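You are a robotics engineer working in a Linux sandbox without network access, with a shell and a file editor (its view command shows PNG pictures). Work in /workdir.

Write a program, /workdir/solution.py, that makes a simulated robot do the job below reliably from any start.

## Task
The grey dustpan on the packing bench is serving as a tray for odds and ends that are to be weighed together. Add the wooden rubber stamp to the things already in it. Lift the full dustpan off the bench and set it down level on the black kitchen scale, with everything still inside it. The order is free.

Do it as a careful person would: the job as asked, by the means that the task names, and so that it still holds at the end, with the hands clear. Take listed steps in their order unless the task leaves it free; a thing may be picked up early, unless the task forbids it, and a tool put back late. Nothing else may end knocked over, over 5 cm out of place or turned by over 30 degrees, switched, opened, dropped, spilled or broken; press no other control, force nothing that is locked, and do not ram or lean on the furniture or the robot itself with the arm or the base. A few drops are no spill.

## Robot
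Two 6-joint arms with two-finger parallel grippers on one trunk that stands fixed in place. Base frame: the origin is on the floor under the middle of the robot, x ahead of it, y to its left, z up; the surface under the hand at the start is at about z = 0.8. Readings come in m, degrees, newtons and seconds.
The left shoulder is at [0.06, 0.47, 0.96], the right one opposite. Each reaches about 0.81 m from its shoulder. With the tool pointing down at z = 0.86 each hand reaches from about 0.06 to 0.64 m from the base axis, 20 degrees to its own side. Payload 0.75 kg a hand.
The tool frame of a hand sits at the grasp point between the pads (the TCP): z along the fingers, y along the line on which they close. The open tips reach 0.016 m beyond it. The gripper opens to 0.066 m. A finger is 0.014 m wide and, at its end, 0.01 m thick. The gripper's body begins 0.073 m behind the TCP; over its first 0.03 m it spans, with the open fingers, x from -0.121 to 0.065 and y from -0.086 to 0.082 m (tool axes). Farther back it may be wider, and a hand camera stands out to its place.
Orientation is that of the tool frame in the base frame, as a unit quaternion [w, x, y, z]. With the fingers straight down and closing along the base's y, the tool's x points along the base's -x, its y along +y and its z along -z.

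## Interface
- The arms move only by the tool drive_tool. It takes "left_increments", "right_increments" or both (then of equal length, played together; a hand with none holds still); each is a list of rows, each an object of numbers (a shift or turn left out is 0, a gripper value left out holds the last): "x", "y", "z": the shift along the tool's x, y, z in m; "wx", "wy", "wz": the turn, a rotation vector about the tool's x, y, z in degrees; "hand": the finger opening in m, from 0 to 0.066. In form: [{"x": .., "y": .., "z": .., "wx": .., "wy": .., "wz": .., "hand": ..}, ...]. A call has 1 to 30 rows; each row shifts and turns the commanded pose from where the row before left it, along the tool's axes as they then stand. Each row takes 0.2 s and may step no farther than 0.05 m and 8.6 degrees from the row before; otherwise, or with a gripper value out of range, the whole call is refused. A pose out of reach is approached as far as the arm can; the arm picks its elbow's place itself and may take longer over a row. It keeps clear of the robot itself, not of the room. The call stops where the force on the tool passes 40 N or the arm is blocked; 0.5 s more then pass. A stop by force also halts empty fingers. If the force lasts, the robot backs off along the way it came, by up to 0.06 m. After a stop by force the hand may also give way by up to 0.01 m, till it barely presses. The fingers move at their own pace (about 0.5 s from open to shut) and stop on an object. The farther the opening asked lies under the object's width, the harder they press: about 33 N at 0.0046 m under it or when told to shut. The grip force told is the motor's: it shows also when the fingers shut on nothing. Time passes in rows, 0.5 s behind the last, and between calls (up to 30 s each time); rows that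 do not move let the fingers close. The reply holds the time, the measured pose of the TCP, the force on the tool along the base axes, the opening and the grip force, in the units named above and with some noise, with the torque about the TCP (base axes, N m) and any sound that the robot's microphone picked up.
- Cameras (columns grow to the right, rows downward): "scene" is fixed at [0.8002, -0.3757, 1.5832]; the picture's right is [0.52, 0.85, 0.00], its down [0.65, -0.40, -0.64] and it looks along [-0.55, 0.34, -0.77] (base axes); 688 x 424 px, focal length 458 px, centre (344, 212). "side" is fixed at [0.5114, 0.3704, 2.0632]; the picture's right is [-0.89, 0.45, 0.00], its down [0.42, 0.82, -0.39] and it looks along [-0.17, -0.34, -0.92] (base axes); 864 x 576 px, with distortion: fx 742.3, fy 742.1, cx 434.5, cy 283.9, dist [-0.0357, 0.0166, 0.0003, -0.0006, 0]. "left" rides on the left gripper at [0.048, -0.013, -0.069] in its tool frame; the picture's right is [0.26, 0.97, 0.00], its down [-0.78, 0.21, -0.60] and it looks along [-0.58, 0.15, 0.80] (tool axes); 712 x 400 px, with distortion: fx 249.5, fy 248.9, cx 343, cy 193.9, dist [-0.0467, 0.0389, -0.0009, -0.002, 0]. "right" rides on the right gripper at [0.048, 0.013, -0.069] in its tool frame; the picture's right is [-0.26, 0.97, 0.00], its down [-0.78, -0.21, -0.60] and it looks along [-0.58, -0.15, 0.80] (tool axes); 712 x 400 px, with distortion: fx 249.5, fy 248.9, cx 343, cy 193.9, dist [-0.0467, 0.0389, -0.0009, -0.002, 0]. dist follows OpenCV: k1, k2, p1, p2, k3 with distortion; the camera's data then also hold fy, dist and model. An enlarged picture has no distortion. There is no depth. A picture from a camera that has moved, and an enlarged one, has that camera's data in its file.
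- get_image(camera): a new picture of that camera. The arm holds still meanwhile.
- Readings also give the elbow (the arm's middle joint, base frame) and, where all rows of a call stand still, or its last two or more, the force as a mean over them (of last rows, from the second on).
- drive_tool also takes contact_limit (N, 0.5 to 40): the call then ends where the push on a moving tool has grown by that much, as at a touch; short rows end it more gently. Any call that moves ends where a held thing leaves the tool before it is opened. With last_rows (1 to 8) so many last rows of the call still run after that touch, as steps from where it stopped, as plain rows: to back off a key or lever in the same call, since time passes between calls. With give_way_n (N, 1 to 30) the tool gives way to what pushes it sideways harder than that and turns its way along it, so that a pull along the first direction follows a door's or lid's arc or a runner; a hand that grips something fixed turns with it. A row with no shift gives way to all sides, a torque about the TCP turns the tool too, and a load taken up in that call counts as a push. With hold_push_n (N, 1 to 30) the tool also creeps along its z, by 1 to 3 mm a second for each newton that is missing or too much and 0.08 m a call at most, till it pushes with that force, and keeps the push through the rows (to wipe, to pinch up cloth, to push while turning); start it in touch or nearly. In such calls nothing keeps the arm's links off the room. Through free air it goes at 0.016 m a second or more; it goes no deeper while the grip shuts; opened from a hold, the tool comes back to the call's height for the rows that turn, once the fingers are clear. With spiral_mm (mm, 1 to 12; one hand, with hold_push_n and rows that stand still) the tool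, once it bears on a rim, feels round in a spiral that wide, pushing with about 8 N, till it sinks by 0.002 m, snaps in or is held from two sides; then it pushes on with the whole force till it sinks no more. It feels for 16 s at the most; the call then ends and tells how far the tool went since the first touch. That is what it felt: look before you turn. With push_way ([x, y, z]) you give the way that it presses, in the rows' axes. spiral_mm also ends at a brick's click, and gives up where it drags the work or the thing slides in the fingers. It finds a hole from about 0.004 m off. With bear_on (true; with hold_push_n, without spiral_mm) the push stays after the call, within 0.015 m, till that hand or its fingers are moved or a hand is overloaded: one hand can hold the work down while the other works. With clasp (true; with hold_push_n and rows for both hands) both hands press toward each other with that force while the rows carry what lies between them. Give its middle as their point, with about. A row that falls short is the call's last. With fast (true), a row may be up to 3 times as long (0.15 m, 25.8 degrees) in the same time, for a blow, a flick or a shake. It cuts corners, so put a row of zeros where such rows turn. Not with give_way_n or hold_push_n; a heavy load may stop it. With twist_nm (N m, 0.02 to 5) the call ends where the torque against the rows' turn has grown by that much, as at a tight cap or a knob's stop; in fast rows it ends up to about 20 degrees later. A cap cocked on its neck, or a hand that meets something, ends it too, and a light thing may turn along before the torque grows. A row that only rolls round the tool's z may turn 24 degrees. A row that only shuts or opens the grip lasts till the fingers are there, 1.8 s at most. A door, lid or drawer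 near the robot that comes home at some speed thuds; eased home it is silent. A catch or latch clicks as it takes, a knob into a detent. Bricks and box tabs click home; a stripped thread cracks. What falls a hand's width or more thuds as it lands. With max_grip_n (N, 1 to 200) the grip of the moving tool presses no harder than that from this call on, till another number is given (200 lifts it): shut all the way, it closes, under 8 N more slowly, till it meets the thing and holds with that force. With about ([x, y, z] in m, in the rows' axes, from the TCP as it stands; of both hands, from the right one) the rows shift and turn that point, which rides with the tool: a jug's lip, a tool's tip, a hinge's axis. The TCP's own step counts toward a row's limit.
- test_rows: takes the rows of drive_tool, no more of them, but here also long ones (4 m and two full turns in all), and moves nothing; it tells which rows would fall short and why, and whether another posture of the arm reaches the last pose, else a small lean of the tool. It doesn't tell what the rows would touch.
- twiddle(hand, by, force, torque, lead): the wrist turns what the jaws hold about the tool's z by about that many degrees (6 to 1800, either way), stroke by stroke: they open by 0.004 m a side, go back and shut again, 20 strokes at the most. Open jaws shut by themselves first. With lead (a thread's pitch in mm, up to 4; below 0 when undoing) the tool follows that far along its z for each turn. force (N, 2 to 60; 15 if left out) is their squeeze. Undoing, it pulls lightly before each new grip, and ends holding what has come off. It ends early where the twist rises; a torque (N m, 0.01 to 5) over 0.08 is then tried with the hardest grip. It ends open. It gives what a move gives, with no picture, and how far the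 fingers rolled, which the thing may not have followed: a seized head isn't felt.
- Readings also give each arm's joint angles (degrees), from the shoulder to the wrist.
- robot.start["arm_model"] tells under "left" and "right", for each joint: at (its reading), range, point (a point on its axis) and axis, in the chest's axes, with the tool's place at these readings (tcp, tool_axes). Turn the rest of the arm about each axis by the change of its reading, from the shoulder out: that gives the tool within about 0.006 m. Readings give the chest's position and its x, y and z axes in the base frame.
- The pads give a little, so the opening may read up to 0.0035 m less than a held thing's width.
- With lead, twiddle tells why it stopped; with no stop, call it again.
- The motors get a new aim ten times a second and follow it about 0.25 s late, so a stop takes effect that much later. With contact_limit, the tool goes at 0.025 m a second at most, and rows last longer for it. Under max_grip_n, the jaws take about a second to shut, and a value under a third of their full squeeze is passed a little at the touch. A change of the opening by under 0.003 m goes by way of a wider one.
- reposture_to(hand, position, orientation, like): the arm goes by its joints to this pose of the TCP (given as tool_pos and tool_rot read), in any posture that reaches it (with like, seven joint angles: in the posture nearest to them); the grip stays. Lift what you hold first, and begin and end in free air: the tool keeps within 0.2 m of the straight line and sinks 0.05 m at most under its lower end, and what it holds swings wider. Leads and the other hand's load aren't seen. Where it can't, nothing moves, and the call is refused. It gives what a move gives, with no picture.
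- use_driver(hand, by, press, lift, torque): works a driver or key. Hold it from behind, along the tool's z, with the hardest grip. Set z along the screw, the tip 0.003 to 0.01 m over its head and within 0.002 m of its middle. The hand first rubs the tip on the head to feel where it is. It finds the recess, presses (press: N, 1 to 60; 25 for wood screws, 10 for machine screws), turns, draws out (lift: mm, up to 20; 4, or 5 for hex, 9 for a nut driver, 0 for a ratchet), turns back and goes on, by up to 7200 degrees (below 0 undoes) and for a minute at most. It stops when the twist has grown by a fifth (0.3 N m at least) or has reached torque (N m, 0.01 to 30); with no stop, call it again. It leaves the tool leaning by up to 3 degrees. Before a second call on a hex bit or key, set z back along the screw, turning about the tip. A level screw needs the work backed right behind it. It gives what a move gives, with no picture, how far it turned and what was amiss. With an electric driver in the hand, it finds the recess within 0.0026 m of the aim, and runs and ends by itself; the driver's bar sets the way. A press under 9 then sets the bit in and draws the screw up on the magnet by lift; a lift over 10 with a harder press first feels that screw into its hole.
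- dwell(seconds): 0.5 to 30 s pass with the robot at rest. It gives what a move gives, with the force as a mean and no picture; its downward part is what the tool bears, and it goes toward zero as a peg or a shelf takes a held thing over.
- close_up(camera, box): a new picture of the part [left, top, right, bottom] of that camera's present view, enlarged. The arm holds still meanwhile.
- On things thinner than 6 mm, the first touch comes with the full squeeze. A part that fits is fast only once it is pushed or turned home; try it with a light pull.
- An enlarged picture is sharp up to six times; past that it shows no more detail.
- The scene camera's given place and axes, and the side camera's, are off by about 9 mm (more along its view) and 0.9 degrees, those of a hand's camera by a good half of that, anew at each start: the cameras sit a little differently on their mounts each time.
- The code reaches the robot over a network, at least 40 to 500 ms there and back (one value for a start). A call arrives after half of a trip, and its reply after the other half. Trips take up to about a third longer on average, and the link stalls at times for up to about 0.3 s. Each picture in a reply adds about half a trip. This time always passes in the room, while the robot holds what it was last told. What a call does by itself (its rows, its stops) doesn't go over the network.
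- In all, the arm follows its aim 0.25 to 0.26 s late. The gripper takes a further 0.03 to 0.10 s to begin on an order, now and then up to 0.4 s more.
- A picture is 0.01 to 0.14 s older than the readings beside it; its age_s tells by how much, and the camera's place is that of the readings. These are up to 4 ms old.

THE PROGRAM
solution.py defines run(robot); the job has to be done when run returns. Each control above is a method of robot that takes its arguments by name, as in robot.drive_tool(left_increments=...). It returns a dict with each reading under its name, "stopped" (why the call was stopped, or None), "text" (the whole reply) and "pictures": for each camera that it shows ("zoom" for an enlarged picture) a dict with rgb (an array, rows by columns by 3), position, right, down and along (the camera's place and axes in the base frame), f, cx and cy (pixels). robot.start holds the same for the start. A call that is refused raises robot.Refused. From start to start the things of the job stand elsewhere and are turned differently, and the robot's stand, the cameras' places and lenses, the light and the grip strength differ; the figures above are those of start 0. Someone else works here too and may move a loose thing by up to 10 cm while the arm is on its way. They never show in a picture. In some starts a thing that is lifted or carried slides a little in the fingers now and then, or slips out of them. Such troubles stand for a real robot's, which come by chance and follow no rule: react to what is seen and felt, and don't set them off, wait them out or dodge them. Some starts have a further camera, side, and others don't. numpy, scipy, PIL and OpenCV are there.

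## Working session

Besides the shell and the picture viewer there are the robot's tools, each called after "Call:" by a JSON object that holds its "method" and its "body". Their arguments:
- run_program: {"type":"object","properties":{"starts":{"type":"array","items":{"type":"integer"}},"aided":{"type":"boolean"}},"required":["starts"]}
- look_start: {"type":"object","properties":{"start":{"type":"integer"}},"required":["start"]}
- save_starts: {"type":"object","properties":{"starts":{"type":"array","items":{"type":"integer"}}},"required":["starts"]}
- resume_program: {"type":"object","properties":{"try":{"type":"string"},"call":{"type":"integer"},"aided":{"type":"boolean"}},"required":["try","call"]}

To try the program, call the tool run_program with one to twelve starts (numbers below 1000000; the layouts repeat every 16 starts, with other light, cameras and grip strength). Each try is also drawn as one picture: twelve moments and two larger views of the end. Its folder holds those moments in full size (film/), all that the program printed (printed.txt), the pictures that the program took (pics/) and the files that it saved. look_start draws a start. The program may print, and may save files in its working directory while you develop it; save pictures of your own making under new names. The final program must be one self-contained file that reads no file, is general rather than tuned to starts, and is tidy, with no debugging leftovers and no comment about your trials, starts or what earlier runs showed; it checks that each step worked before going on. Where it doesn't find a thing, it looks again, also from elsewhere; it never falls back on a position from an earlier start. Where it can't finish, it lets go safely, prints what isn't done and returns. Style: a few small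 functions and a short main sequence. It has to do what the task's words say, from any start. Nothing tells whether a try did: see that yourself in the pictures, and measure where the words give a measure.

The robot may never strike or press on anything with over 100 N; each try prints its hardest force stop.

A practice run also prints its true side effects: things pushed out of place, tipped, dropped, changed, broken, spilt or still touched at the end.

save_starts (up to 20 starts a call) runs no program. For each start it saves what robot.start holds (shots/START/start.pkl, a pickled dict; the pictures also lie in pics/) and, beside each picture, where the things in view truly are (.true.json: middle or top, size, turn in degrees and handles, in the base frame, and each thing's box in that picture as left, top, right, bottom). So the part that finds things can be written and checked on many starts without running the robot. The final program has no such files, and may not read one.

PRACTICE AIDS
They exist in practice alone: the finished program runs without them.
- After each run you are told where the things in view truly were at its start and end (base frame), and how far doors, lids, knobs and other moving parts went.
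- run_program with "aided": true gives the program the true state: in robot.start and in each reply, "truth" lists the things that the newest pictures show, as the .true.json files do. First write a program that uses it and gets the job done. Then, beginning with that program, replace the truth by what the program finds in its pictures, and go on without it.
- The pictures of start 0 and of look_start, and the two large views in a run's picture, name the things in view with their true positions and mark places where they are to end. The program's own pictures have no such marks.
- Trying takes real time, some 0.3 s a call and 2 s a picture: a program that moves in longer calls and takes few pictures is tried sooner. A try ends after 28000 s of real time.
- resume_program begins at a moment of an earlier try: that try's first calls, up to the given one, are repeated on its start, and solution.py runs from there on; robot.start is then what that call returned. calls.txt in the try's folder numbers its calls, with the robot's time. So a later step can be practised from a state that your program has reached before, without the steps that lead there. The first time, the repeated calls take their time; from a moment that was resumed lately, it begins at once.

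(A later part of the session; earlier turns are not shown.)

```bash
cd /workdir; ls src; cat build.sh; wc -l src/*; cat solution.py
```

```text
0_head.py
1_poses.py
2_shapes.py
3_vision.py
4_chain.py
5_arm.py
6_find.py
7_steps.py
#!/bin/sh
cd /workdir && cat src/*.py > solution.py && if [ "$1" = dev ]; then cat dev/harness.py >> solution.py; fi; python3 -m py_compile solution.py && wc -l solution.py
   20 src/0_head.py
   50 src/1_poses.py
  125 src/2_shapes.py
  160 src/3_vision.py
   39 src/4_chain.py
  130 src/5_arm.py
  274 src/6_find.py
  229 src/7_steps.py
 1027 total
"""Put the rubber stamp into the dustpan, then set the dustpan down on the kitchen scale.

Things are found by fitting the outlines of simple solid models to the edges in the pictures: roughly
in a fixed camera, and exactly, relative to the fingers, in the camera of the hand that takes them.
Lengths are in metres and angles in degrees; poses are 4 x 4 matrices in the base frame.
"""
import itertools

import cv2
import numpy as np
from numpy.linalg import inv, norm
from scipy import ndimage
from scipy.spatial import ConvexHull
from scipy.spatial.transform import Rotation


class Setback(Exception):
    """A step did not work out; the robot has to look again before it goes on."""


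# ---------------------------------------------------------------- poses

def shift(x=0.0, y=0.0, z=0.0):
    pose = np.eye(4)
    pose[:3, 3] = x, y, z
    return pose


def turn(x=0.0, y=0.0, z=0.0):
    """A turn by a rotation vector in degrees."""
    pose = np.eye(4)
    pose[:3, :3] = Rotation.from_rotvec([x, y, z], degrees=True).as_matrix()
    return pose


def placed(position, axes):
    """The pose with this position and the axes of another pose."""
    pose = axes.copy()
    pose[:3, 3] = position
    return pose


def apply(pose, points):
    return np.asarray(points) @ pose[:3, :3].T + pose[:3, 3]


def nudge(pose, step):
    """Shift (m) and turn (degrees) a pose about its own origin, along the base axes."""
    return placed(pose[:3, 3] + step[:3], turn(*step[3:]) @ pose)


def gap(start, end):
    """The nudge that takes one pose to another."""
    spin = Rotation.from_matrix(end[:3, :3] @ start[:3, :3].T).as_rotvec(degrees=True)
    return np.r_[end[:3, 3] - start[:3, 3], spin]


def yaw(pose):
    return np.degrees(np.arctan2(pose[1, 0], pose[0, 0]))


def tilt(pose):
    return np.degrees(np.arccos(np.clip(pose[2, 2], -1, 1)))


def level(pose, height):
    """The pose upright at this height."""
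    return shift(*pose[:2, 3], height) @ turn(z=yaw(pose))


# ---------------------------------------------------------------- shapes made of convex parts

class Part:
    """A convex solid with sample points along its edges. It looks brighter (contrast 1) or darker (-1)
    than what is around it, or either (0); with contrast None it only hides other parts."""

    def __init__(self, corners, contrast=0, spacing=0.008):
        hull = ConvexHull(corners)
        self.corners, self.planes, self.contrast = hull.points, hull.equations, contrast
        samples = []
        for face, (ends, neighbours) in enumerate(zip(hull.simplices, hull.neighbors)):
            for k, other in enumerate(neighbours):
                if other > face and self.planes[face, :3] @ self.planes[other, :3] < 0.9999:
                    a, b = hull.points[np.delete(ends, k)]
                    n = int(np.ceil(norm(b - a) / spacing))
                    samples += [[*(a + (b - a) * (i + 0.5) / n), *((b - a) / n), face, other] for i in range(n)]
        samples = np.array(samples)
        self.points, self.steps, self.faces = samples[:, :3], samples[:, 3:6], samples[:, 6:].astype(int)

    def rim(self, eye):
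        """Points of the outline seen from the eye, and the outward normals of their planes of sight."""
        facing = self.planes @ [*eye, 1] > 0
        on = facing[self.faces[:, 0]] != facing[self.faces[:, 1]]
        normals = np.cross(self.steps[on], self.points[on] - eye)
        outward = self.planes[self.faces[on], :3].sum(axis=1)
        return self.points[on], normals * np.sign((normals * outward).sum(axis=1, keepdims=True))

    def hides(self, eye, points, depth):
        """Which of the rays from the eye to the points, cut to this share of their length, hit the part."""
        slope = (points - eye) @ self.planes[:, :3].T
        with np.errstate(divide='ignore', invalid='ignore'):
            meet = -(self.planes @ [*eye, 1]) / slope
        enter = np.where(slope < 0, meet, 0).max(axis=1)
        leave = np.where(slope > 0, meet, np.inf).min(axis=1)
        return enter < np.minimum(leave, depth)


def box(xs, ys, zs):
    return [(x, y, z) for x in xs for y in ys for z in zs]


def rounded_box(half_x, half_y, radius, zs):
    angles = np.radians(np.arange(0, 360, 15) + 7.5)
    return [(np.sign(c) * (half_x - radius) + radius * c, np.sign(s) * (half_y - radius) + radius * s, z)
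            for c, s in zip(np.cos(angles), np.sin(angles)) for z in zs]


def lathe(profile, sides=24):
    """A body turned about the z axis from (radius, z) pairs."""
    angles = np.linspace(0, 2 * np.pi, sides, endpoint=False)
    return np.array([(r * np.cos(a), r * np.sin(a), z) for r, z in profile for a in angles])


class Shape:
    """Parts in a frame of their own, and the channel of a picture in which their outline shows.
    Where that channel is a colour, only the outer outline of the whole shows."""

    def __init__(self, parts, channel='light'):
        self.parts, self.channel = parts, channel
        self.corners = np.concatenate([part.corners for part in parts])

    def outline(self, eye):
        """Visible outline points, the normals of their planes of sight, and their contrasts."""
        depth = 0.99 if self.channel == 'light' else np.inf
        rims = [(i, *part.rim(eye)) for i, part in enumerate(self.parts) if part.contrast is not None]
        owner = np.concatenate([[i] * len(points) for i, points, _ in rims]).astype(int)
        points, normals = (np.concatenate([rim[k] for rim in rims]) for k in (1, 2))
        seen = ~np.any([part.hides(eye, points, depth) & (owner != i) for i, part in enumerate(self.parts)], axis=0)
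        return points[seen], normals[seen], np.array([self.parts[i].contrast for i in owner[seen]])


def fingers_shape():
    """The ends of the two wide open fingers, in the tool's frame."""
    parts = []
    for side in (-1, 1):
        y = side * WIDE_OPEN / 2
        tip = box((-0.0017, 0.0077), (y, y + side * 0.002), [0.016])
        root = box((-0.0184, 0.0244), [y + side * 0.0048], [-0.03]) + box((-0.0114, 0.0174), [y + side * 0.0219], [-0.03])
        parts += [Part(tip + root, -1, 0.002), Part(box((-0.03, 0.03), (y, y + side * 0.03), (-0.024, -0.04)), None)]
    return Shape(parts)


def pan_shape():
    """The dustpan. Its origin is under the middle of its floor, with x toward the lip."""
    back, ridge, half, height = -0.0815, 0.0897, 0.1225, 0.045
    lip = box([ridge], (-0.121, 0.121), (0, 0.0105)) + box([0.1335], (-half, half), (0, 0.001))
    walls = [box((back, -0.032), ys, (0, height)) + box([0.1205], ys, (0, 0.0015)) for ys in ((-half, -0.121), (0.121, half))]
    walls.append(box((back, -0.08), (-half, half), (0, height)))
    handle = lathe([(0.0115, 0), (0.0125, 0.044), (0.0125, 0.09), (0.0105, 0.12), (0.004, 0.129)], 12)
    handle = apply(shift(back, 0, 0.042) @ turn(y=-86), handle)
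    floor = box((back, ridge), (-half, half), (0, 0.003))
    return Shape([Part(lip, -1), Part(handle), Part(floor, None)] + [Part(wall) for wall in walls])


def scale_shapes():
    """The scale, and its display and tare button alone. The origin is under the middle; they lie toward -y.
    Parts that are listed more than once count for more."""
    display = Part(box((-0.031, 0.031), (-0.119, -0.095), (SCALE_TOP, SCALE_TOP + 0.0005)), 1, 0.004)
    button = Part(lathe([(0.0095, 0), (0.0095, 0.003)], 16) + [0.078, -0.106, SCALE_TOP], 0, 0.003)
    body = Part(rounded_box(0.12, 0.14, 0.023, (0.006, SCALE_TOP)), -1)
    top = Part(rounded_box(0.119, 0.139, 0.023, (SCALE_TOP - 0.0005, SCALE_TOP)))
    controls = [display] * 2 + [button] * 3
    return Shape([body, top] + controls), Shape(controls)


def stamp_shape():
    """The stamp. Its origin is the middle of its knob. The block's long sides may bear a label."""
    knob = [(KNOB * np.sin(a), KNOB * np.cos(a)) for a in np.radians(np.arange(8, 125, 14))] + [(0.0065, -0.027)]
    neck = [(0.0065, -0.025), (0.009, -0.0445)]
    top = rounded_box(0.0315, 0.0152, 0.0035, (-0.0445, -0.047))
    ends = [apply(shift(x), rounded_box(0.004, 0.0152, 0.0035, (-0.045, -0.0575))) for x in (-0.0275, 0.0275)]
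    middle = box((-0.027, 0.027), (-0.0148, 0.0148), (-0.046, -0.061))
    wooden = [lathe(knob, 20), lathe(neck, 12), top, *ends]
    return Shape([Part(corners, 1, 0.003) for corners in wooden] + [Part(middle, None)], 'wood')


BENCH = 0.8
SCALE_TOP = 0.024
PAN_FLOOR = 0.004
KNOB = 0.0165
KNOB_HEIGHT = 0.061
WIDE_OPEN = 0.066
FINGERS, PAN, STAMP, (SCALE, CONTROLS) = fingers_shape(), pan_shape(), stamp_shape(), scale_shapes()


# ---------------------------------------------------------------- finding shapes in pictures

RANDOM = np.random.default_rng(0)


class View:
    """An undistorted picture with its camera's pose (x right, y down, z along)."""

    def __init__(self, picture):
        self.focal = np.array([picture['f'], picture.get('fy', picture['f'])])
        self.centre = np.array([picture['cx'], picture['cy']])
        self.pose = shift(*picture['position'])
        axes = np.c_[picture['right'], picture['down'], picture['along']]
        self.pose[:3, :3] = Rotation.from_matrix(axes).as_matrix()
        rgb = np.asarray(picture['rgb'], np.uint8)
        self.usable = np.ones(rgb.shape[:2], np.uint8)
        if picture.get('dist') is not None:
            lens = np.array([[self.focal[0], 0, self.centre[0]], [0, self.focal[1], self.centre[1]], [0, 0, 1]])
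            rgb, self.usable = (cv2.undistort(im, lens, np.array(picture['dist'], float)) for im in (rgb, self.usable))
        self.usable = cv2.erode(self.usable, np.ones((7, 7), np.uint8), borderValue=0)
        self.rgb = rgb
        self.channels = colour_channels(rgb)

    def project(self, points):
        local = apply(inv(self.pose), points)
        return self.centre + self.focal * local[..., :2] / np.maximum(local[..., 2:], 1e-3)

    def shows(self, pixels):
        return sample(self.usable, pixels, cv2.INTER_NEAREST) > 0

    def cover(self, pixels):
        """Leave out the part of the picture that these pixels span."""
        cv2.fillConvexPoly(self.usable, cv2.convexHull(np.clip(pixels, -2e4, 2e4).astype(np.int32)), 0)

    def outline(self, shape, pose):
        """A shape's outline in this picture: points (base frame), pixels, pixel normals, contrasts, weights."""
        points, normals, contrast = shape.outline(apply(inv(pose), self.pose[:3, 3]))
        points = apply(pose, points)
        pixels = self.project(points)
        normals = (normals @ pose[:3, :3].T @ self.pose[:3, :3])[:, :2]
        size = norm(normals, axis=1)
        weights = size / np.maximum(norm(points - self.pose[:3, 3], axis=1), 0.02)
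        shown = self.shows(pixels) & (size > 0)
        return points[shown], pixels[shown], normals[shown] / size[shown, None], contrast[shown], weights[shown] / weights.sum()


def sample(image, pixels, mode=cv2.INTER_LINEAR):
    grid = np.clip(pixels, -1e4, 1e4).astype(np.float32).reshape(len(pixels), -1, 2)
    return cv2.remap(image, grid, None, mode).reshape(pixels.shape[:-1])


def colour_channels(rgb):
    """Brightness and the likeness to the stamp's wood, scaled so that a clear edge is a step of about one."""
    logs = np.log(cv2.GaussianBlur(rgb.astype(np.float32), (0, 0), 0.7) + 12)
    warm, green = logs[..., 0] - logs[..., 2], logs[..., 1] - (logs[..., 0] + logs[..., 2]) / 2
    grey = (np.abs(warm) < 0.35) & (logs[..., 1] > 4.3)
    warm, green = warm - np.median(warm[grey]), green - np.median(green[grey])
    wood = np.interp(warm, (0, 0.6, 0.85, 1.05), (0, 1, 1, 0)) * np.clip(2 - np.abs(green - 0.03) / 0.09, 0, 1)
    return {'light': logs.mean(axis=2) / 0.15, 'wood': 2 * wood.astype(np.float32)}


def edge_strength(view, shape, pixels, normals, contrast, offsets):
    """How much the picture looks like the shape's edge at these offsets along each normal, from 0 to 1."""
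    image = view.channels[shape.channel]
    spots = pixels[:, None] + normals[:, None] * offsets[:, None]
    across, along = normals[:, None] * 1.0, normals[:, None, ::-1] * [1.0, -1.0]
    step = sum(sample(image, spots - across + k * along) - sample(image, spots + across + k * along) for k in (-1.5, 0, 1.5)) / 3
    side = sample(image, spots + along) - sample(image, spots - along)
    step = np.where(contrast[:, None] == 0, np.abs(step), step * contrast[:, None])
    step = np.maximum(step - np.abs(side), 0) * view.shows(spots)
    return step / (step + 0.35)


def match(view, shape, pose, least=0.5):
    """The share of the shape's outline that lies on edges of the picture: of what is in view, but of so much at least."""
    _, pixels, normals, contrast, weights = view.outline(shape, pose)
    if weights.sum() < 0.15:
        return 0.0
    strength = edge_strength(view, shape, pixels, normals, contrast, np.array([-1.0, 0.0, 1.0])).max(axis=1)
    return float(strength @ weights / max(weights.sum(), least))


def refine(view, shape, pose, spread, reaches=(12, 8, 5, 3, 2), prior=None):
    """Pull a pose onto the edges in the picture. It stays near the prior within about the spread (a nudge)."""
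    prior = pose if prior is None else prior
    for reach in reaches:
        points, pixels, normals, contrast, weights = view.outline(shape, pose)
        if len(points) < 12:
            break
        offsets = np.arange(-reach - 1, reach + 1.1, 0.5)
        strength = edge_strength(view, shape, pixels, normals, contrast, offsets)
        peak = (strength >= np.roll(strength, 1, 1)) & (strength >= np.roll(strength, -1, 1))
        strength = strength ** 2 * peak
        arms = points - pose[:3, 3]
        motions = [np.broadcast_to(axis, arms.shape) for axis in np.eye(3)] + [np.cross(np.radians(axis), arms) for axis in np.eye(3)]
        slopes = np.stack([((view.project(points + 1e-4 * m) - pixels) * normals).sum(axis=1) / 1e-4 for m in motions], axis=1)
        trust = 40 * weights / weights.sum()
        step = np.zeros(6)
        for width in reach * np.array([0.6, 0.5, 0.4, 0.35, 0.3, 0.3]) + 0.3:
            votes = strength * np.exp(-0.5 * ((offsets - (slopes @ step)[:, None]) / width) ** 2)
            total = votes.sum(axis=1)
            weighted = slopes.T * trust * total / (total + 0.15) / width ** 2
            stiffness = 1 / np.asarray(spread) ** 2
            step = np.linalg.solve(weighted @ slopes + np.diag(stiffness),
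                                   weighted @ (votes @ offsets / (total + 1e-9)) + stiffness * gap(pose, prior))
        pose = nudge(pose, step)
    return pose


def edge_maps(view, channel, blur):
    """For twelve directions, how near each pixel is to an edge that gets darker in that direction."""
< truncated lines 327-747 >
... + k * SCALE_TOP)) for k in (0, 0.5, 1))
        apart = abs((inv(self.scale.pose) @ low)[1, 3])
        self.pan.pose = low if apart > 0.28 else half if apart > 0.13 else high
        if self.pan.pose is not half:
            self.pan.errors.clear()
        self.follow(self.pan, resting=False)

    def check_unmoved(self, thing, seen):
        """Give up a grasp if the thing is no longer where it was. Where the fixed camera can't tell, the pose seen from
        the hand counts; as that may be off by as much, no grasp is given up twice in a row."""
        before = thing.pose
        now = thing.pose if self.follow(thing) else seen
        thing.doubted = norm(gap(before, now)[:2]) > 0.02 and not thing.doubted
        if thing.doubted:
            raise Setback(f'the {thing.name} seems to have been moved')

    def survey(self):
        """With the arms out of the way, find all three things."""
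        for arm in self.arms:
            arm.park()
        for _ in range(len(self.cameras)):
            if self.locate(self.pan) and self.locate(self.scale):
                break
            self.cameras.append(self.cameras.pop(0))
        else:
            for thing in (self.pan, self.scale):
                if not self.find(thing):
                    raise Setback(f'the {thing.name} is nowhere to be seen')
        self.settle_pan()
        if self.first_load is None:
            self.first_load = self.load_colours()
        self.trace_stamp()

    def trace_stamp(self):
        """Find the stamp, first where it was put. There less of its outline has to show, as it may adjoin things of its colour.
        Once it has been taken off the bench, out of the pan's way, it may stay hidden; then it has no pose."""
        self.stamp.pose = None if self.stamp_spot is None else self.pan.pose @ self.stamp_spot
        if self.stamp.pose is not None and self.follow(self.stamp, needed=0.4) or self.find(self.stamp):
            self.stamp_spot = inv(self.pan.pose) @ self.stamp.pose if self.stamp_in_pan() else None
            self.stamp_taken = self.stamp_in_pan()
        elif not self.stamp_taken:
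            raise Setback('the stamp is nowhere to be seen')

    def stamp_in_pan(self):
        x, y, _ = apply(inv(self.pan.pose) @ self.stamp.pose, [0, 0, -0.04])
        return abs(x) < 0.085 and abs(y) < 0.12

    def pan_on_scale(self):
        miss = gap(WEIGHING_PLACE, inv(self.scale.pose) @ self.pan.pose)
        return abs(miss[0]) < 0.025 and -0.012 < miss[1] < 0.02 and abs(miss[5]) < 10

    def load_is_whole(self):
        """Whether each colour that the pan held at first is still in it. The walls hide more or less of each."""
        return np.all(self.load_colours() > self.first_load / 4 - 1e-4)

    def load_colours(self, cell=0.002):
        """How much of the pan's floor is covered by things of each strong hue, in square metres."""
        floor = pan_floor((-0.078, 0.088), (-0.12, 0.12), cell)
        colours = sample_colours(self.view_of(self.pan), apply(self.pan.pose, floor))
        hue, saturation, _ = cv2.cvtColor(colours / np.median(colours, axis=(0, 1)), cv2.COLOR_RGB2HSV).reshape(-1, 3).T
        return np.bincount(np.round(hue[saturation > 0.4] / 30).astype(int) % 12, minlength=12) * cell ** 2


def pan_floor(xs, ys, cell):
    return np.stack(np.meshgrid(np.arange(*xs, cell), np.arange(*ys, cell), PAN_FLOOR + 0.004), axis=-1)[:, :, 0]


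def sample_colours(view, points):
    pixels = view.project(points)
    return np.stack([sample(view.rgb[..., i].astype(np.float32), pixels) for i in range(3)], axis=-1)


# ---------------------------------------------------------------- the steps of the job

WEIGHING_PLACE = shift(0, 0.042, SCALE_TOP)  # off the middle, so that the pan doesn't rest on the tare button
STAMP_LIFT = 0.072
PAN_LIFT = 0.055
PAN_STRIDE = 0.045  # from one look to the next, so that a pan that has slid is not dragged far
MOST_STEPS = 24
STAMP_EDGES = box(np.linspace(-0.032, 0.032, 7), (-0.015, 0.015), (-0.045, -0.06)) + box((-0.012, 0.012), (-0.012, 0.012), [0.012])


def plan(arms, pose, grasps, places, ease, allowed=lambda tool: True):
    """The cheapest way for one arm to take a thing and put it down. Grasps and places come as (cost, pose).
    It costs much to leave the arm less slack than the ease: stretched out, it cannot lift, and misreads its forces."""
    options = []
    for (grasp_cost, grasp), (place_cost, place), arm in itertools.product(grasps, places, arms):
        strain = max(0, ease - arm.slack(pose @ grasp), ease - arm.slack(place @ grasp))
        options.append((grasp_cost + place_cost + 4000 * strain + 0.05 * arm.twist(pose @ grasp), arm, grasp, place))
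    for _, arm, grasp, place in sorted(options, key=lambda option: option[0]):
        ends = pose @ grasp, place @ grasp
        way = [step for end in ends for step in (end @ shift(z=-STAND_OFF), end, shift(z=STAMP_LIFT) @ end)]
        if allowed(ends[1]) and arm.reaches(way):
            return arm, grasp, place
    raise Setback('no arm reaches both the thing and its place')


def trued(arm, aim, seen, known):
    """An aim taken from the hand's camera, mended for the way there. The hand leans otherwise than it reads,
    by as much as a thing's seen pose is turned from its known one."""
    here = arm.pose()[:3, 3]
    return placed(here + known[:3, :3] @ seen[:3, :3].T @ (aim[:3, 3] - here), aim)


def take(lookout, arm, thing, grasp, last_look, opening, widths, flat):
    """Close in on a thing by what the hand's camera shows of it, and grip it. On a flat part the fingers are set square."""
    pose, aim = thing.pose, thing.pose @ grasp
    arm.grip(WIDE_OPEN)
    arm.look()
    arm.travel(aim @ shift(z=-last_look - 0.06))
    leeways = spread(0.05, 0.025, 9, 12), spread(0.025, 0.018, 5, 4), spread(0.007, 0.007, 2.5, 2.5)
    for leeway, needed, distance in zip(leeways, (0.45, 0.4, 0.3), (last_look + 0.025, last_look, None)):
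        view = arm.look()
        pose, quality = search(view, thing.shape, [pose] * 8, leeway)
        if pose is not None:
            pose, quality = polish(view, thing.shape, pose, np.minimum(leeway, leeways[1]))
        if quality < needed:
            thing.missed.append(thing.pose)
            raise Setback(f'the {thing.name} is not where it was seen')
        if leeway is leeways[0]:
            lookout.check_unmoved(thing, pose)
        wanted = pose @ grasp
        aim = wanted if flat and arm.reaches([wanted], 0.008) else placed(wanted[:3, 3], aim)
        if distance:
            arm.move(aim @ shift(z=-distance), 0.012)
    arm.grip(opening)
    arm.move(trued(arm, aim, pose, thing.pose) if flat else aim, 0.01, 0.003)
    arm.grip(0)
    if not widths[0] < arm.opening() < widths[1]:
        raise Setback(f'the fingers missed the {thing.name}')


def check_hold(arm, thing):
    if not arm.holds():
        raise Setback(f'the {thing.name} slipped out of the fingers')


def set_down(arm, push):
    """Rest what the hand holds on what is under it, open the fingers and draw them back."""
    if arm.holds():
        arm.touch_down(push)
    arm.grip(min(arm.opening() + 0.025, WIDE_OPEN))
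    arm.glide(arm.pose() @ shift(z=-0.06), 0.012)


def clear_of(pan, scale, points):
    """Whether these points of the hand stay above the pan with its load, the scale and the bench."""
    x, y, _ = apply(inv(pan), points).T
    height = np.interp(x, (-0.22, -0.21, 0.045, 0.06, 0.12), (0, 0.054, 0.054, 0.018, 0)) * (np.abs(y) < 0.13)
    over_scale = beside(scale, points) < 0.008
    return np.all(points[:, 2] > np.where(height > 0, pan[2, 3] + height, BENCH + SCALE_TOP * over_scale) + 0.002)


def stamp_grasps(stamp, pan, scale):
    """Ways to grip the knob from above. It costs to lean the hand, to grip high, and to close askew of a stamp that has fallen over."""
    grasps = []
    for heading, pitch in itertools.product(range(-180, 180, 15), range(0, 46, 5)):
        for rise in (0, 0.004, 0.008, 0.012):
            tool = shift(*stamp[:2, 3], max(stamp[2, 3] + rise, BENCH + 0.023)) @ turn(z=heading) @ turn(y=-pitch) @ DOWN
            askew = abs(tool[:3, 1] @ stamp[:3, 2])
            if askew < 0.7 and clear_of(pan, scale, apply(tool, np.r_[HAND_BODY, OPEN_FINGERS])):
                grasps.append((pitch + 8000 * rise + 200 * askew ** 2, inv(stamp) @ tool))
                break
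    return grasps


def room_in_pan(view, pan, cell=0.002):
    """Points of the pan's floor (in its frame), and how far each is from the walls, from what lies there and from what isn't seen."""
    floor = pan_floor((-0.07, 0.072), (-0.09, 0.12), cell)
    colours = np.log(sample_colours(view, apply(pan, floor)) + 12)
    warm, light = cv2.blur(colours[..., 0] - colours[..., 2], (2, 2)), cv2.medianBlur(colours.mean(axis=2), 5)
    coloured = np.abs(warm - np.median(warm)) > 0.2
    bright = cv2.morphologyEx(light, cv2.MORPH_TOPHAT, np.ones((19, 19))) > 0.25
    taken = ndimage.binary_fill_holes(coloured) | ndimage.binary_opening(bright, np.ones((4, 4)))
    free = view.shows(view.project(apply(pan, floor))) & ~taken
    return floor, cell * ndimage.distance_transform_edt(np.pad(free, 1))[1:-1, 1:-1]


def stamp_places(view, pan, stamp):
    """The best free place in the pan for each way of turning the stamp. The tighter it is, the more it costs.
    The knob keeps away from the back wall, where the fingers will grip the pan."""
    floor, room = room_in_pan(view, pan)
    cell = floor[0, 1, 0] - floor[0, 0, 0]
    cells = np.stack(np.meshgrid(*map(np.arange, room.shape[::-1])), axis=-1)
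    places = []
    for angle in range(-180, 180, 15):
        turned = placed([0, 0, 0], turn(z=angle) @ stamp)
        footprint = apply(turned, STAMP_EDGES)[:, :2] @ pan[:2, :2] / cell
        nearness = np.exp([-sample(room, cells + point) / 0.008 for point in footprint])
        crowding = nearness.max(axis=0) + nearness.mean(axis=0) + 2 * (floor[..., 0] < -0.019)
        best = np.unravel_index(crowding.argmin(), room.shape)
        spot = apply(pan, [*floor[best][:2], PAN_FLOOR + stamp[2, 3] - BENCH])
        places.append((200 * crowding[best] + 0.02 * abs(angle), placed(spot, turned)))
    return places


def stamp_halts(scale, stamp):
    """Places on the bench beside the scale, at a high cost, for the other arm to take over."""
    spot = apply(scale, [-0.04, 0.22, stamp[2, 3] - BENCH])
    return [(1000, placed(spot, turn(z=angle) @ stamp)) for angle in range(-180, 180, 30)]


def add_stamp(lookout):
    """Carry the stamp toward the pan, and into it if one arm reaches that far."""
    stamp, pan, scale = lookout.stamp, lookout.pan, lookout.scale
    places = stamp_places(lookout.view_of(pan), pan.pose, stamp.pose) + stamp_halts(scale.pose, stamp.pose)
    arm, grasp, place = plan(lookout.arms, stamp.pose, stamp_grasps(stamp.pose, pan.pose, scale.pose), places, 0.07,
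                             lambda tool: clear_of(pan.pose, scale.pose, apply(tool, HAND_BODY)))
    spot = inv(pan.pose) @ place

    def bring(goal):
        arm.move(nudge(arm.pose(), gap(stamp.pose, goal)), 0.015)
        stamp.pose = goal
        check_hold(arm, stamp)

    take(lookout, arm, stamp, grasp, last_look=0.03, opening=WIDE_OPEN, widths=(0.022, 0.04), flat=False)
    lookout.stamp_taken = True
    lookout.follow(stamp, needed=GLIMPSED)
    bring(shift(z=STAMP_LIFT + pan.pose[2, 3] - BENCH) @ stamp.pose)
    for _ in range(3):
        bring(shift(z=STAMP_LIFT) @ pan.pose @ spot)
        lookout.locate(pan)
        lookout.follow(stamp, needed=GLIMPSED)
        if norm(gap(stamp.pose, pan.pose @ spot)[:2]) < 0.012:
            break
    bring(shift(z=0.015) @ pan.pose @ spot)
    set_down(arm, 2)
    lookout.stamp_spot = spot


def pan_grasps():
    """Ways to grip the back wall beside the handle, near the centre of mass. Held by the handle, the full pan tips forward."""
    return [(abs(lean - 15), shift(-0.0807, -0.04 * side, 0.028) @ turn(z=90 * side) @ turn(y=-lean) @ DOWN)
            for side in (1, -1) for lean in range(5, 26, 5)]


def pan_places(pan, scale):
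    """The place on the scale, and at a high cost those on the bench on the way there, for the other arm to take over."""
    halts = np.arange(0.3, (inv(scale) @ pan)[1, 3] - 0.04, 0.02)
    return [(0, scale @ WEIGHING_PLACE)] + [(400 * y, scale @ shift(0, y)) for y in halts]


def carry_pan(lookout):
    """Carry the pan toward the scale, and onto it if one arm reaches that far."""
    pan, scale = lookout.pan, lookout.scale
    arm, grasp, place = plan(lookout.arms, pan.pose, pan_grasps(), pan_places(pan.pose, scale.pose), 0.1)
    spot = inv(scale.pose) @ place

    def bring(goal, tolerance):
        arm.move(goal @ inv(pan.pose) @ arm.pose(), 0.012, tolerance)
        pan.pose = goal
        check_hold(arm, pan)

    take(lookout, arm, pan, grasp, last_look=0.08, opening=0.024, widths=(0.0015, 0.008), flat=True)
    lookout.locate(pan)
    way = np.zeros(6)
    for _ in range(20):
        bring(level(nudge(pan.pose, way), BENCH + PAN_LIFT), 0.008)
        lookout.follow(pan, resting=False)
        if pan.pose[2, 3] < BENCH + PAN_LIFT - 0.02 or tilt(pan.pose) > 7:
            raise Setback('the dustpan slid in the fingers')
        if norm(gap(pan.pose, scale.pose)[:2]) > 0.2:
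            lookout.locate(scale)
        way = gap(pan.pose, scale.pose @ spot)
        if norm(way[:2]) < 0.015:
            break
        way *= min(1, PAN_STRIDE / norm(way[:2]))
    bring(shift(z=0.012) @ scale.pose @ spot, 0.005)
    set_down(arm, 4)
    pan.pose = scale.pose @ spot


def next_step(lookout):
    """With the hands free, look at the bench. Tell what isn't done, and the step that does it."""
    for arm in lookout.arms:
        if arm.shut:
            set_down(arm, 3)
    lookout.survey()
    if lookout.stamp.pose is not None and not lookout.stamp_in_pan():
        return 'the stamp is not in the dustpan, nor the dustpan weighed with it', add_stamp
    if not lookout.pan_on_scale():
        return 'the dustpan is not on the scale', carry_pan
    if lookout.stamp.pose is None:
        return 'the stamp is nowhere to be seen, and may not be in the dustpan', None
    if not lookout.load_is_whole():
        return 'something that was in the dustpan is no longer seen in it', None
    return None, None


def run(robot):
    lookout = Lookout(robot, [Arm(robot, 'right'), Arm(robot, 'left')])
    undone = 'the stamp, the dustpan and the scale were not all found'
    for steps_left in range(MOST_STEPS, -1, -1):
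        try:
            undone, step = next_step(lookout)
            if not (step and steps_left):
                break
            step(lookout)
        except (Setback, robot.Refused) as setback:
            print(f'Looking again, since {setback}.')
    print(f'Not done: {undone}.' if undone else 'Done: the dustpan is on the scale, with the stamp and its other things in it.')
```

```bash
cd /workdir; sed -n 108,160p src/3_vision.py; cat src/4_chain.py src/5_arm.py
```

```text
def edge_maps(view, channel, blur):
    """For twelve directions, how near each pixel is to an edge that gets darker in that direction."""
    image = view.channels[channel]
    slope_x, slope_y = (cv2.Sobel(image, cv2.CV_32F, *order) / 4 * view.usable for order in ((1, 0), (0, 1)))
    size = np.hypot(slope_x, slope_y) + 1e-6
    maps = []
    for angle in np.radians(np.arange(0, 360, 30)):
        fit = np.clip(-(slope_x * np.cos(angle) + slope_y * np.sin(angle)) / size, 0, 1) ** 8 * size ** 2 / (size ** 2 + 0.15)
        fit = cv2.blur(fit.astype(np.float32), (3, 3))
        maps.append(cv2.GaussianBlur(cv2.dilate(fit, np.ones((blur | 1,) * 2, np.uint8)), (0, 0), blur / 2))
    signed = np.array(maps)
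    either = np.maximum(signed, np.roll(signed, 6, axis=0))
    return np.concatenate([signed - 0.5 * signed.mean(axis=0), either - 0.5 * either.mean(axis=0)])


def search(view, shape, guesses, spread, tries=3000, keep=8, blur=5, least=0.5):
    """The best pose within the spread (a nudge) of any of the guesses, and its match."""
    maps = edge_maps(view, shape.channel, blur)
    spread = np.asarray(spread, float)
    found = []
    for guess in guesses:
        points, _, normals, contrast, weights = view.outline(shape, guess)
        if weights.sum() < 0.15:
            continue
        pick = np.searchsorted(np.cumsum(weights), (np.arange(80) + 0.5) / 80 * weights.sum())
        angle = np.degrees(np.arctan2(normals[pick, 1], normals[pick, 0])) + 180 * (contrast[pick] < 0)
        layer = np.round(angle / 30).astype(int) % 12 + 12 * (contrast[pick] == 0)
        steps = RANDOM.uniform(-1, 1, (tries, 6)) * spread
        for narrow in (0.25, 0.12, 0):
            turns = Rotation.from_rotvec(steps[:, 3:], degrees=True).as_matrix()
            pixels = view.project((points[pick] - guess[:3, 3]) @ turns.transpose(0, 2, 1) + guess[:3, 3] + steps[:, None, :3])
            columns, rows = np.clip(np.round(pixels), 0, [maps.shape[2] - 1, maps.shape[1] - 1]).astype(int).transpose(2, 0, 1)
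            scores = (maps[layer, rows, columns] * view.usable[rows, columns]).mean(axis=1) * min(1, weights.sum() / least)
            best = steps[np.argsort(-scores)[:max(4, tries // 100)]]
            steps = np.clip(np.concatenate([best, np.repeat(best, 30, axis=0)]), -spread, spread)
            steps[len(best):] += RANDOM.normal(size=(30 * len(best), 6)) * spread * narrow
        found += [(scores.max(), nudge(guess, best[0]), guess)]
    found.sort(key=lambda entry: -entry[0])
    poses = [refine(view, shape, pose, spread + 1e-5, (1.5 * blur, blur, 3, 2, 2), guess) for _, pose, guess in found[:keep]]
    return max(((pose, match(view, shape, pose, least)) for pose in poses), key=lambda entry: entry[1], default=(None, 0.0))


def polish(view, shape, pose, spread, tries=50):
    """The best of many fits that begin around a pose, and its match. Close up, a search may end on the wrong edges."""
    best = pose, match(view, shape, pose)
    for _ in range(tries):
        pose = refine(view, shape, nudge(best[0], RANDOM.uniform(-1, 1, 6) * spread), 1.5 * spread)
        best = max(best, (pose, match(view, shape, pose)), key=lambda entry: entry[1])
    return best


# ---------------------------------------------------------------- the arms

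class Chain:
    """An arm's kinematics, from the robot's own description of it."""

    def __init__(self, start, side):
        model = start['arm_model'][side]
        chest = shift(*start['chest position'])
        chest[:3, :3] = np.array(start['chest axes']).T
        self.used = [i for i, (low, high) in enumerate(model['range']) if high > low]
        self.at, self.limits, axes, points = (np.array(model[key], float)[self.used] for key in ('at', 'range', 'axis', 'point'))
        self.axes = axes @ chest[:3, :3].T / norm(axes, axis=1, keepdims=True)
        self.points = apply(chest, points)
        self.tool = shift(*model['tcp'])
        self.tool[:3, :3] = Rotation.from_matrix(np.array(model['tool_axes']).T).as_matrix()
        self.tool = chest @ self.tool

    def forward(self, joints):
        """The tool's pose, and its nudge for one degree of each joint."""
        pose, axes, points = np.eye(4), [], []
        for axis, point, angle in zip(self.axes, self.points, joints - self.at):
            axes.append(pose[:3, :3] @ axis)
            points.append(apply(pose, point))
            pose = pose @ shift(*point) @ turn(*axis * angle) @ shift(*-point)
        pose = pose @ self.tool
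        return pose, np.c_[np.cross(np.radians(axes), pose[:3, 3] - points), axes].T

    def solve(self, pose, joints):
        """The joint angles for a pose, found from those given; None if it is out of reach."""
        for _ in range(30):
            reached, slopes = self.forward(joints)
            miss = gap(reached, pose)
            if norm(miss[:3]) < 2e-4 and norm(miss[3:]) < 0.05:
                return joints
            step = np.linalg.lstsq(slopes, miss, rcond=None)[0]
            joints = np.clip(joints + step * min(1, 25 / np.abs(step).max()), *self.limits.T)
        return None


DOWN = turn(y=180)
STAND_OFF = 0.09
BLOCKED = 15  # newtons; more than the joints' friction makes up
HAND_BODY = np.array(box(np.linspace(-0.121, 0.065, 7), np.linspace(-0.086, 0.086, 7), [-0.073]))
OPEN_FINGERS = np.array(box([0], (-0.04, 0.04), [0.016]) + box((-0.015, 0.015), (-0.055, 0.055), [-0.03]))


class Arm:
    """One arm with its gripper and its hand camera."""

    def __init__(self, robot, side):
        self.robot, self.side, self.reply, self.shut = robot, side, robot.start, False
        self.chain = chain = Chain(robot.start, side)
        self.shoulder, self.wrist = chain.points[1], apply(inv(chain.tool), chain.points[4])
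        self.length = norm(np.diff(chain.points[[1, 2, 4]], axis=0), axis=1).sum()
        self.brightest = robot.start['pictures'][side]['rgb']
        self.mount = inv(self.pose()) @ View(robot.start['pictures'][side]).pose
        self.rest = shift(0.24, self.shoulder[1], BENCH + 0.33) @ turn(y=-30) @ DOWN
        self.rest_joints = chain.solve(self.rest, chain.at)

    def pose(self):
        w, x, y, z = self.reply[self.side + '_tool_rot']
        pose = shift(*self.reply[self.side + '_tool_pos'])
        pose[:3, :3] = Rotation.from_quat([x, y, z, w]).as_matrix()
        return pose

    def opening(self):
        return self.reply[self.side + '_gripper_width']

    def holds(self):
        return self.shut and self.opening() > 0.0015

    def links(self):
        """Points that enclose the upper arm, the forearm and the hand, as they stand."""
        joints = self.shoulder, self.reply[self.side + '_elbow'], apply(self.pose(), self.wrist)
        upper, middle, lower = (np.add(joint, box(*[(-0.05, 0.05)] * 3)) for joint in joints)
        return np.r_[upper, middle], np.r_[middle, lower], np.r_[lower, apply(self.pose(), np.r_[HAND_BODY, OPEN_FINGERS])]

    def twist(self, pose):
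        """By how much the hand is turned away from the arm's own direction."""
        outward = pose[:2, 3] - self.shoulder[:2]
        return np.degrees(np.arccos(np.clip(-pose[:2, 0] @ outward / norm(pose[:2, 0]) / norm(outward), -1, 1)))

    def slack(self, pose):
        """How much farther than to this pose the arm could stretch."""
        return self.length - norm(apply(pose, self.wrist) - self.shoulder)

    def reaches(self, poses, slack=0.022):
        """Whether the arm gets to these poses in turn, neither stretched out nor near a joint's limit."""
        if min(map(self.slack, poses)) < slack:
            return False
        joints = self.rest_joints
        for pose in poses:
            joints = self.chain.solve(pose, joints) if self.twist(pose) < 100 else None
            if joints is None or np.abs(joints[:, None] - self.chain.limits).min() < 10:
                return False
        return True

    def drive(self, rows, **options):
        for first in range(0, len(rows), 30):
            self.reply = self.robot.drive_tool(**{self.side + '_increments': rows[first:first + 30]}, **options)
            if self.reply['stopped']:
                raise Setback(f"the {self.side} arm was stopped: {self.reply['stopped']}")

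    def glide(self, target, pace=0.03):
        """One straight move toward a pose, by about this far a row."""
        pose = self.pose()
        whole = gap(pose, target)
        count = int(max(norm(whole[:3]) / pace, norm(whole[3:]) / (200 * pace))) + 1
        rows = []
        for _ in range(count):
            step = gap(np.eye(4), inv(pose) @ nudge(pose, whole / count))
            rows.append(dict(zip(('x', 'y', 'z', 'wx', 'wy', 'wz'), step.tolist())))
            pose = nudge(pose, whole / count)
        self.drive(rows)

    def move(self, target, pace=0.03, tolerance=0.005):
        """Go to a pose, and make up for what the soft joints leave of the way. Where the hand bears on something, ease off."""
        for _ in range(7):
            self.glide(target, pace)
            if self.reply[self.side + '_force'][2] > BLOCKED:
                self.glide(shift(z=0.008) @ self.pose(), pace)
                return
            miss = gap(self.pose(), target)
            if norm(miss[:3]) < tolerance and norm(miss[3:]) < 300 * tolerance:
                return

    def grip(self, opening):
        self.shut = self.shut or opening == 0
        self.drive([{'hand': opening}])
        self.shut = opening == 0

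    def touch_down(self, push):
        """Sink straight down until what is held bears with so many newtons on what is under it."""
        for _ in range(5):
            height = self.pose()[2, 3]
            self.drive([{}] * 20, hold_push_n=push, push_way=(-self.pose()[2, :3]).tolist())
            if height - self.pose()[2, 3] < 0.004:
                return

    def travel(self, target):
        """Go to a pose by way of the free air over the bench, leaving and arriving along the fingers."""
        here = self.pose()
        height = max(BENCH + 0.17, min(here[2, 3], target[2, 3]))
        for pose in (here, target):
            if pose[2, 3] < height - 0.02:
                self.glide(pose @ shift(z=(height - pose[2, 3]) / min(pose[2, 2], -0.5)), 0.02)
        self.move(target, tolerance=0.008)

    def park(self):
        if norm(gap(self.pose(), self.rest)[:3]) > 0.03:
            self.travel(self.rest)

    def look(self):
        """A picture of the wide open hand's camera, placed by where the fingers appear, and with them left out.
        The black fingers show best in the brightest of all such pictures so far."""
        picture = self.robot.get_image(camera=self.side)['pictures'][self.side]
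        self.brightest = np.maximum(self.brightest, picture['rgb'])
        view = View(picture)
        tool = view.pose @ inv(self.mount)
        seen, quality = search(View({**picture, 'rgb': self.brightest}), FINGERS, [tool] * 6, spread(0.012, 0.012, 0.7, 0.7), blur=7)
        if quality > 0.6:
            view.pose = tool @ inv(seen) @ view.pose
        corners = np.array([(0.010, 0.031, 0.018), (-0.004, 0.031, 0.018), (0.019, 0.061, -0.03), (-0.02, 0.036, -0.03)])
        for side in (-1, 1):
            tips, roots = view.project(apply(tool, corners * [1, side, 1])).reshape(2, 2, 2)
            view.cover(np.r_[tips, tips + 20 * (roots - tips)])
        return view
```

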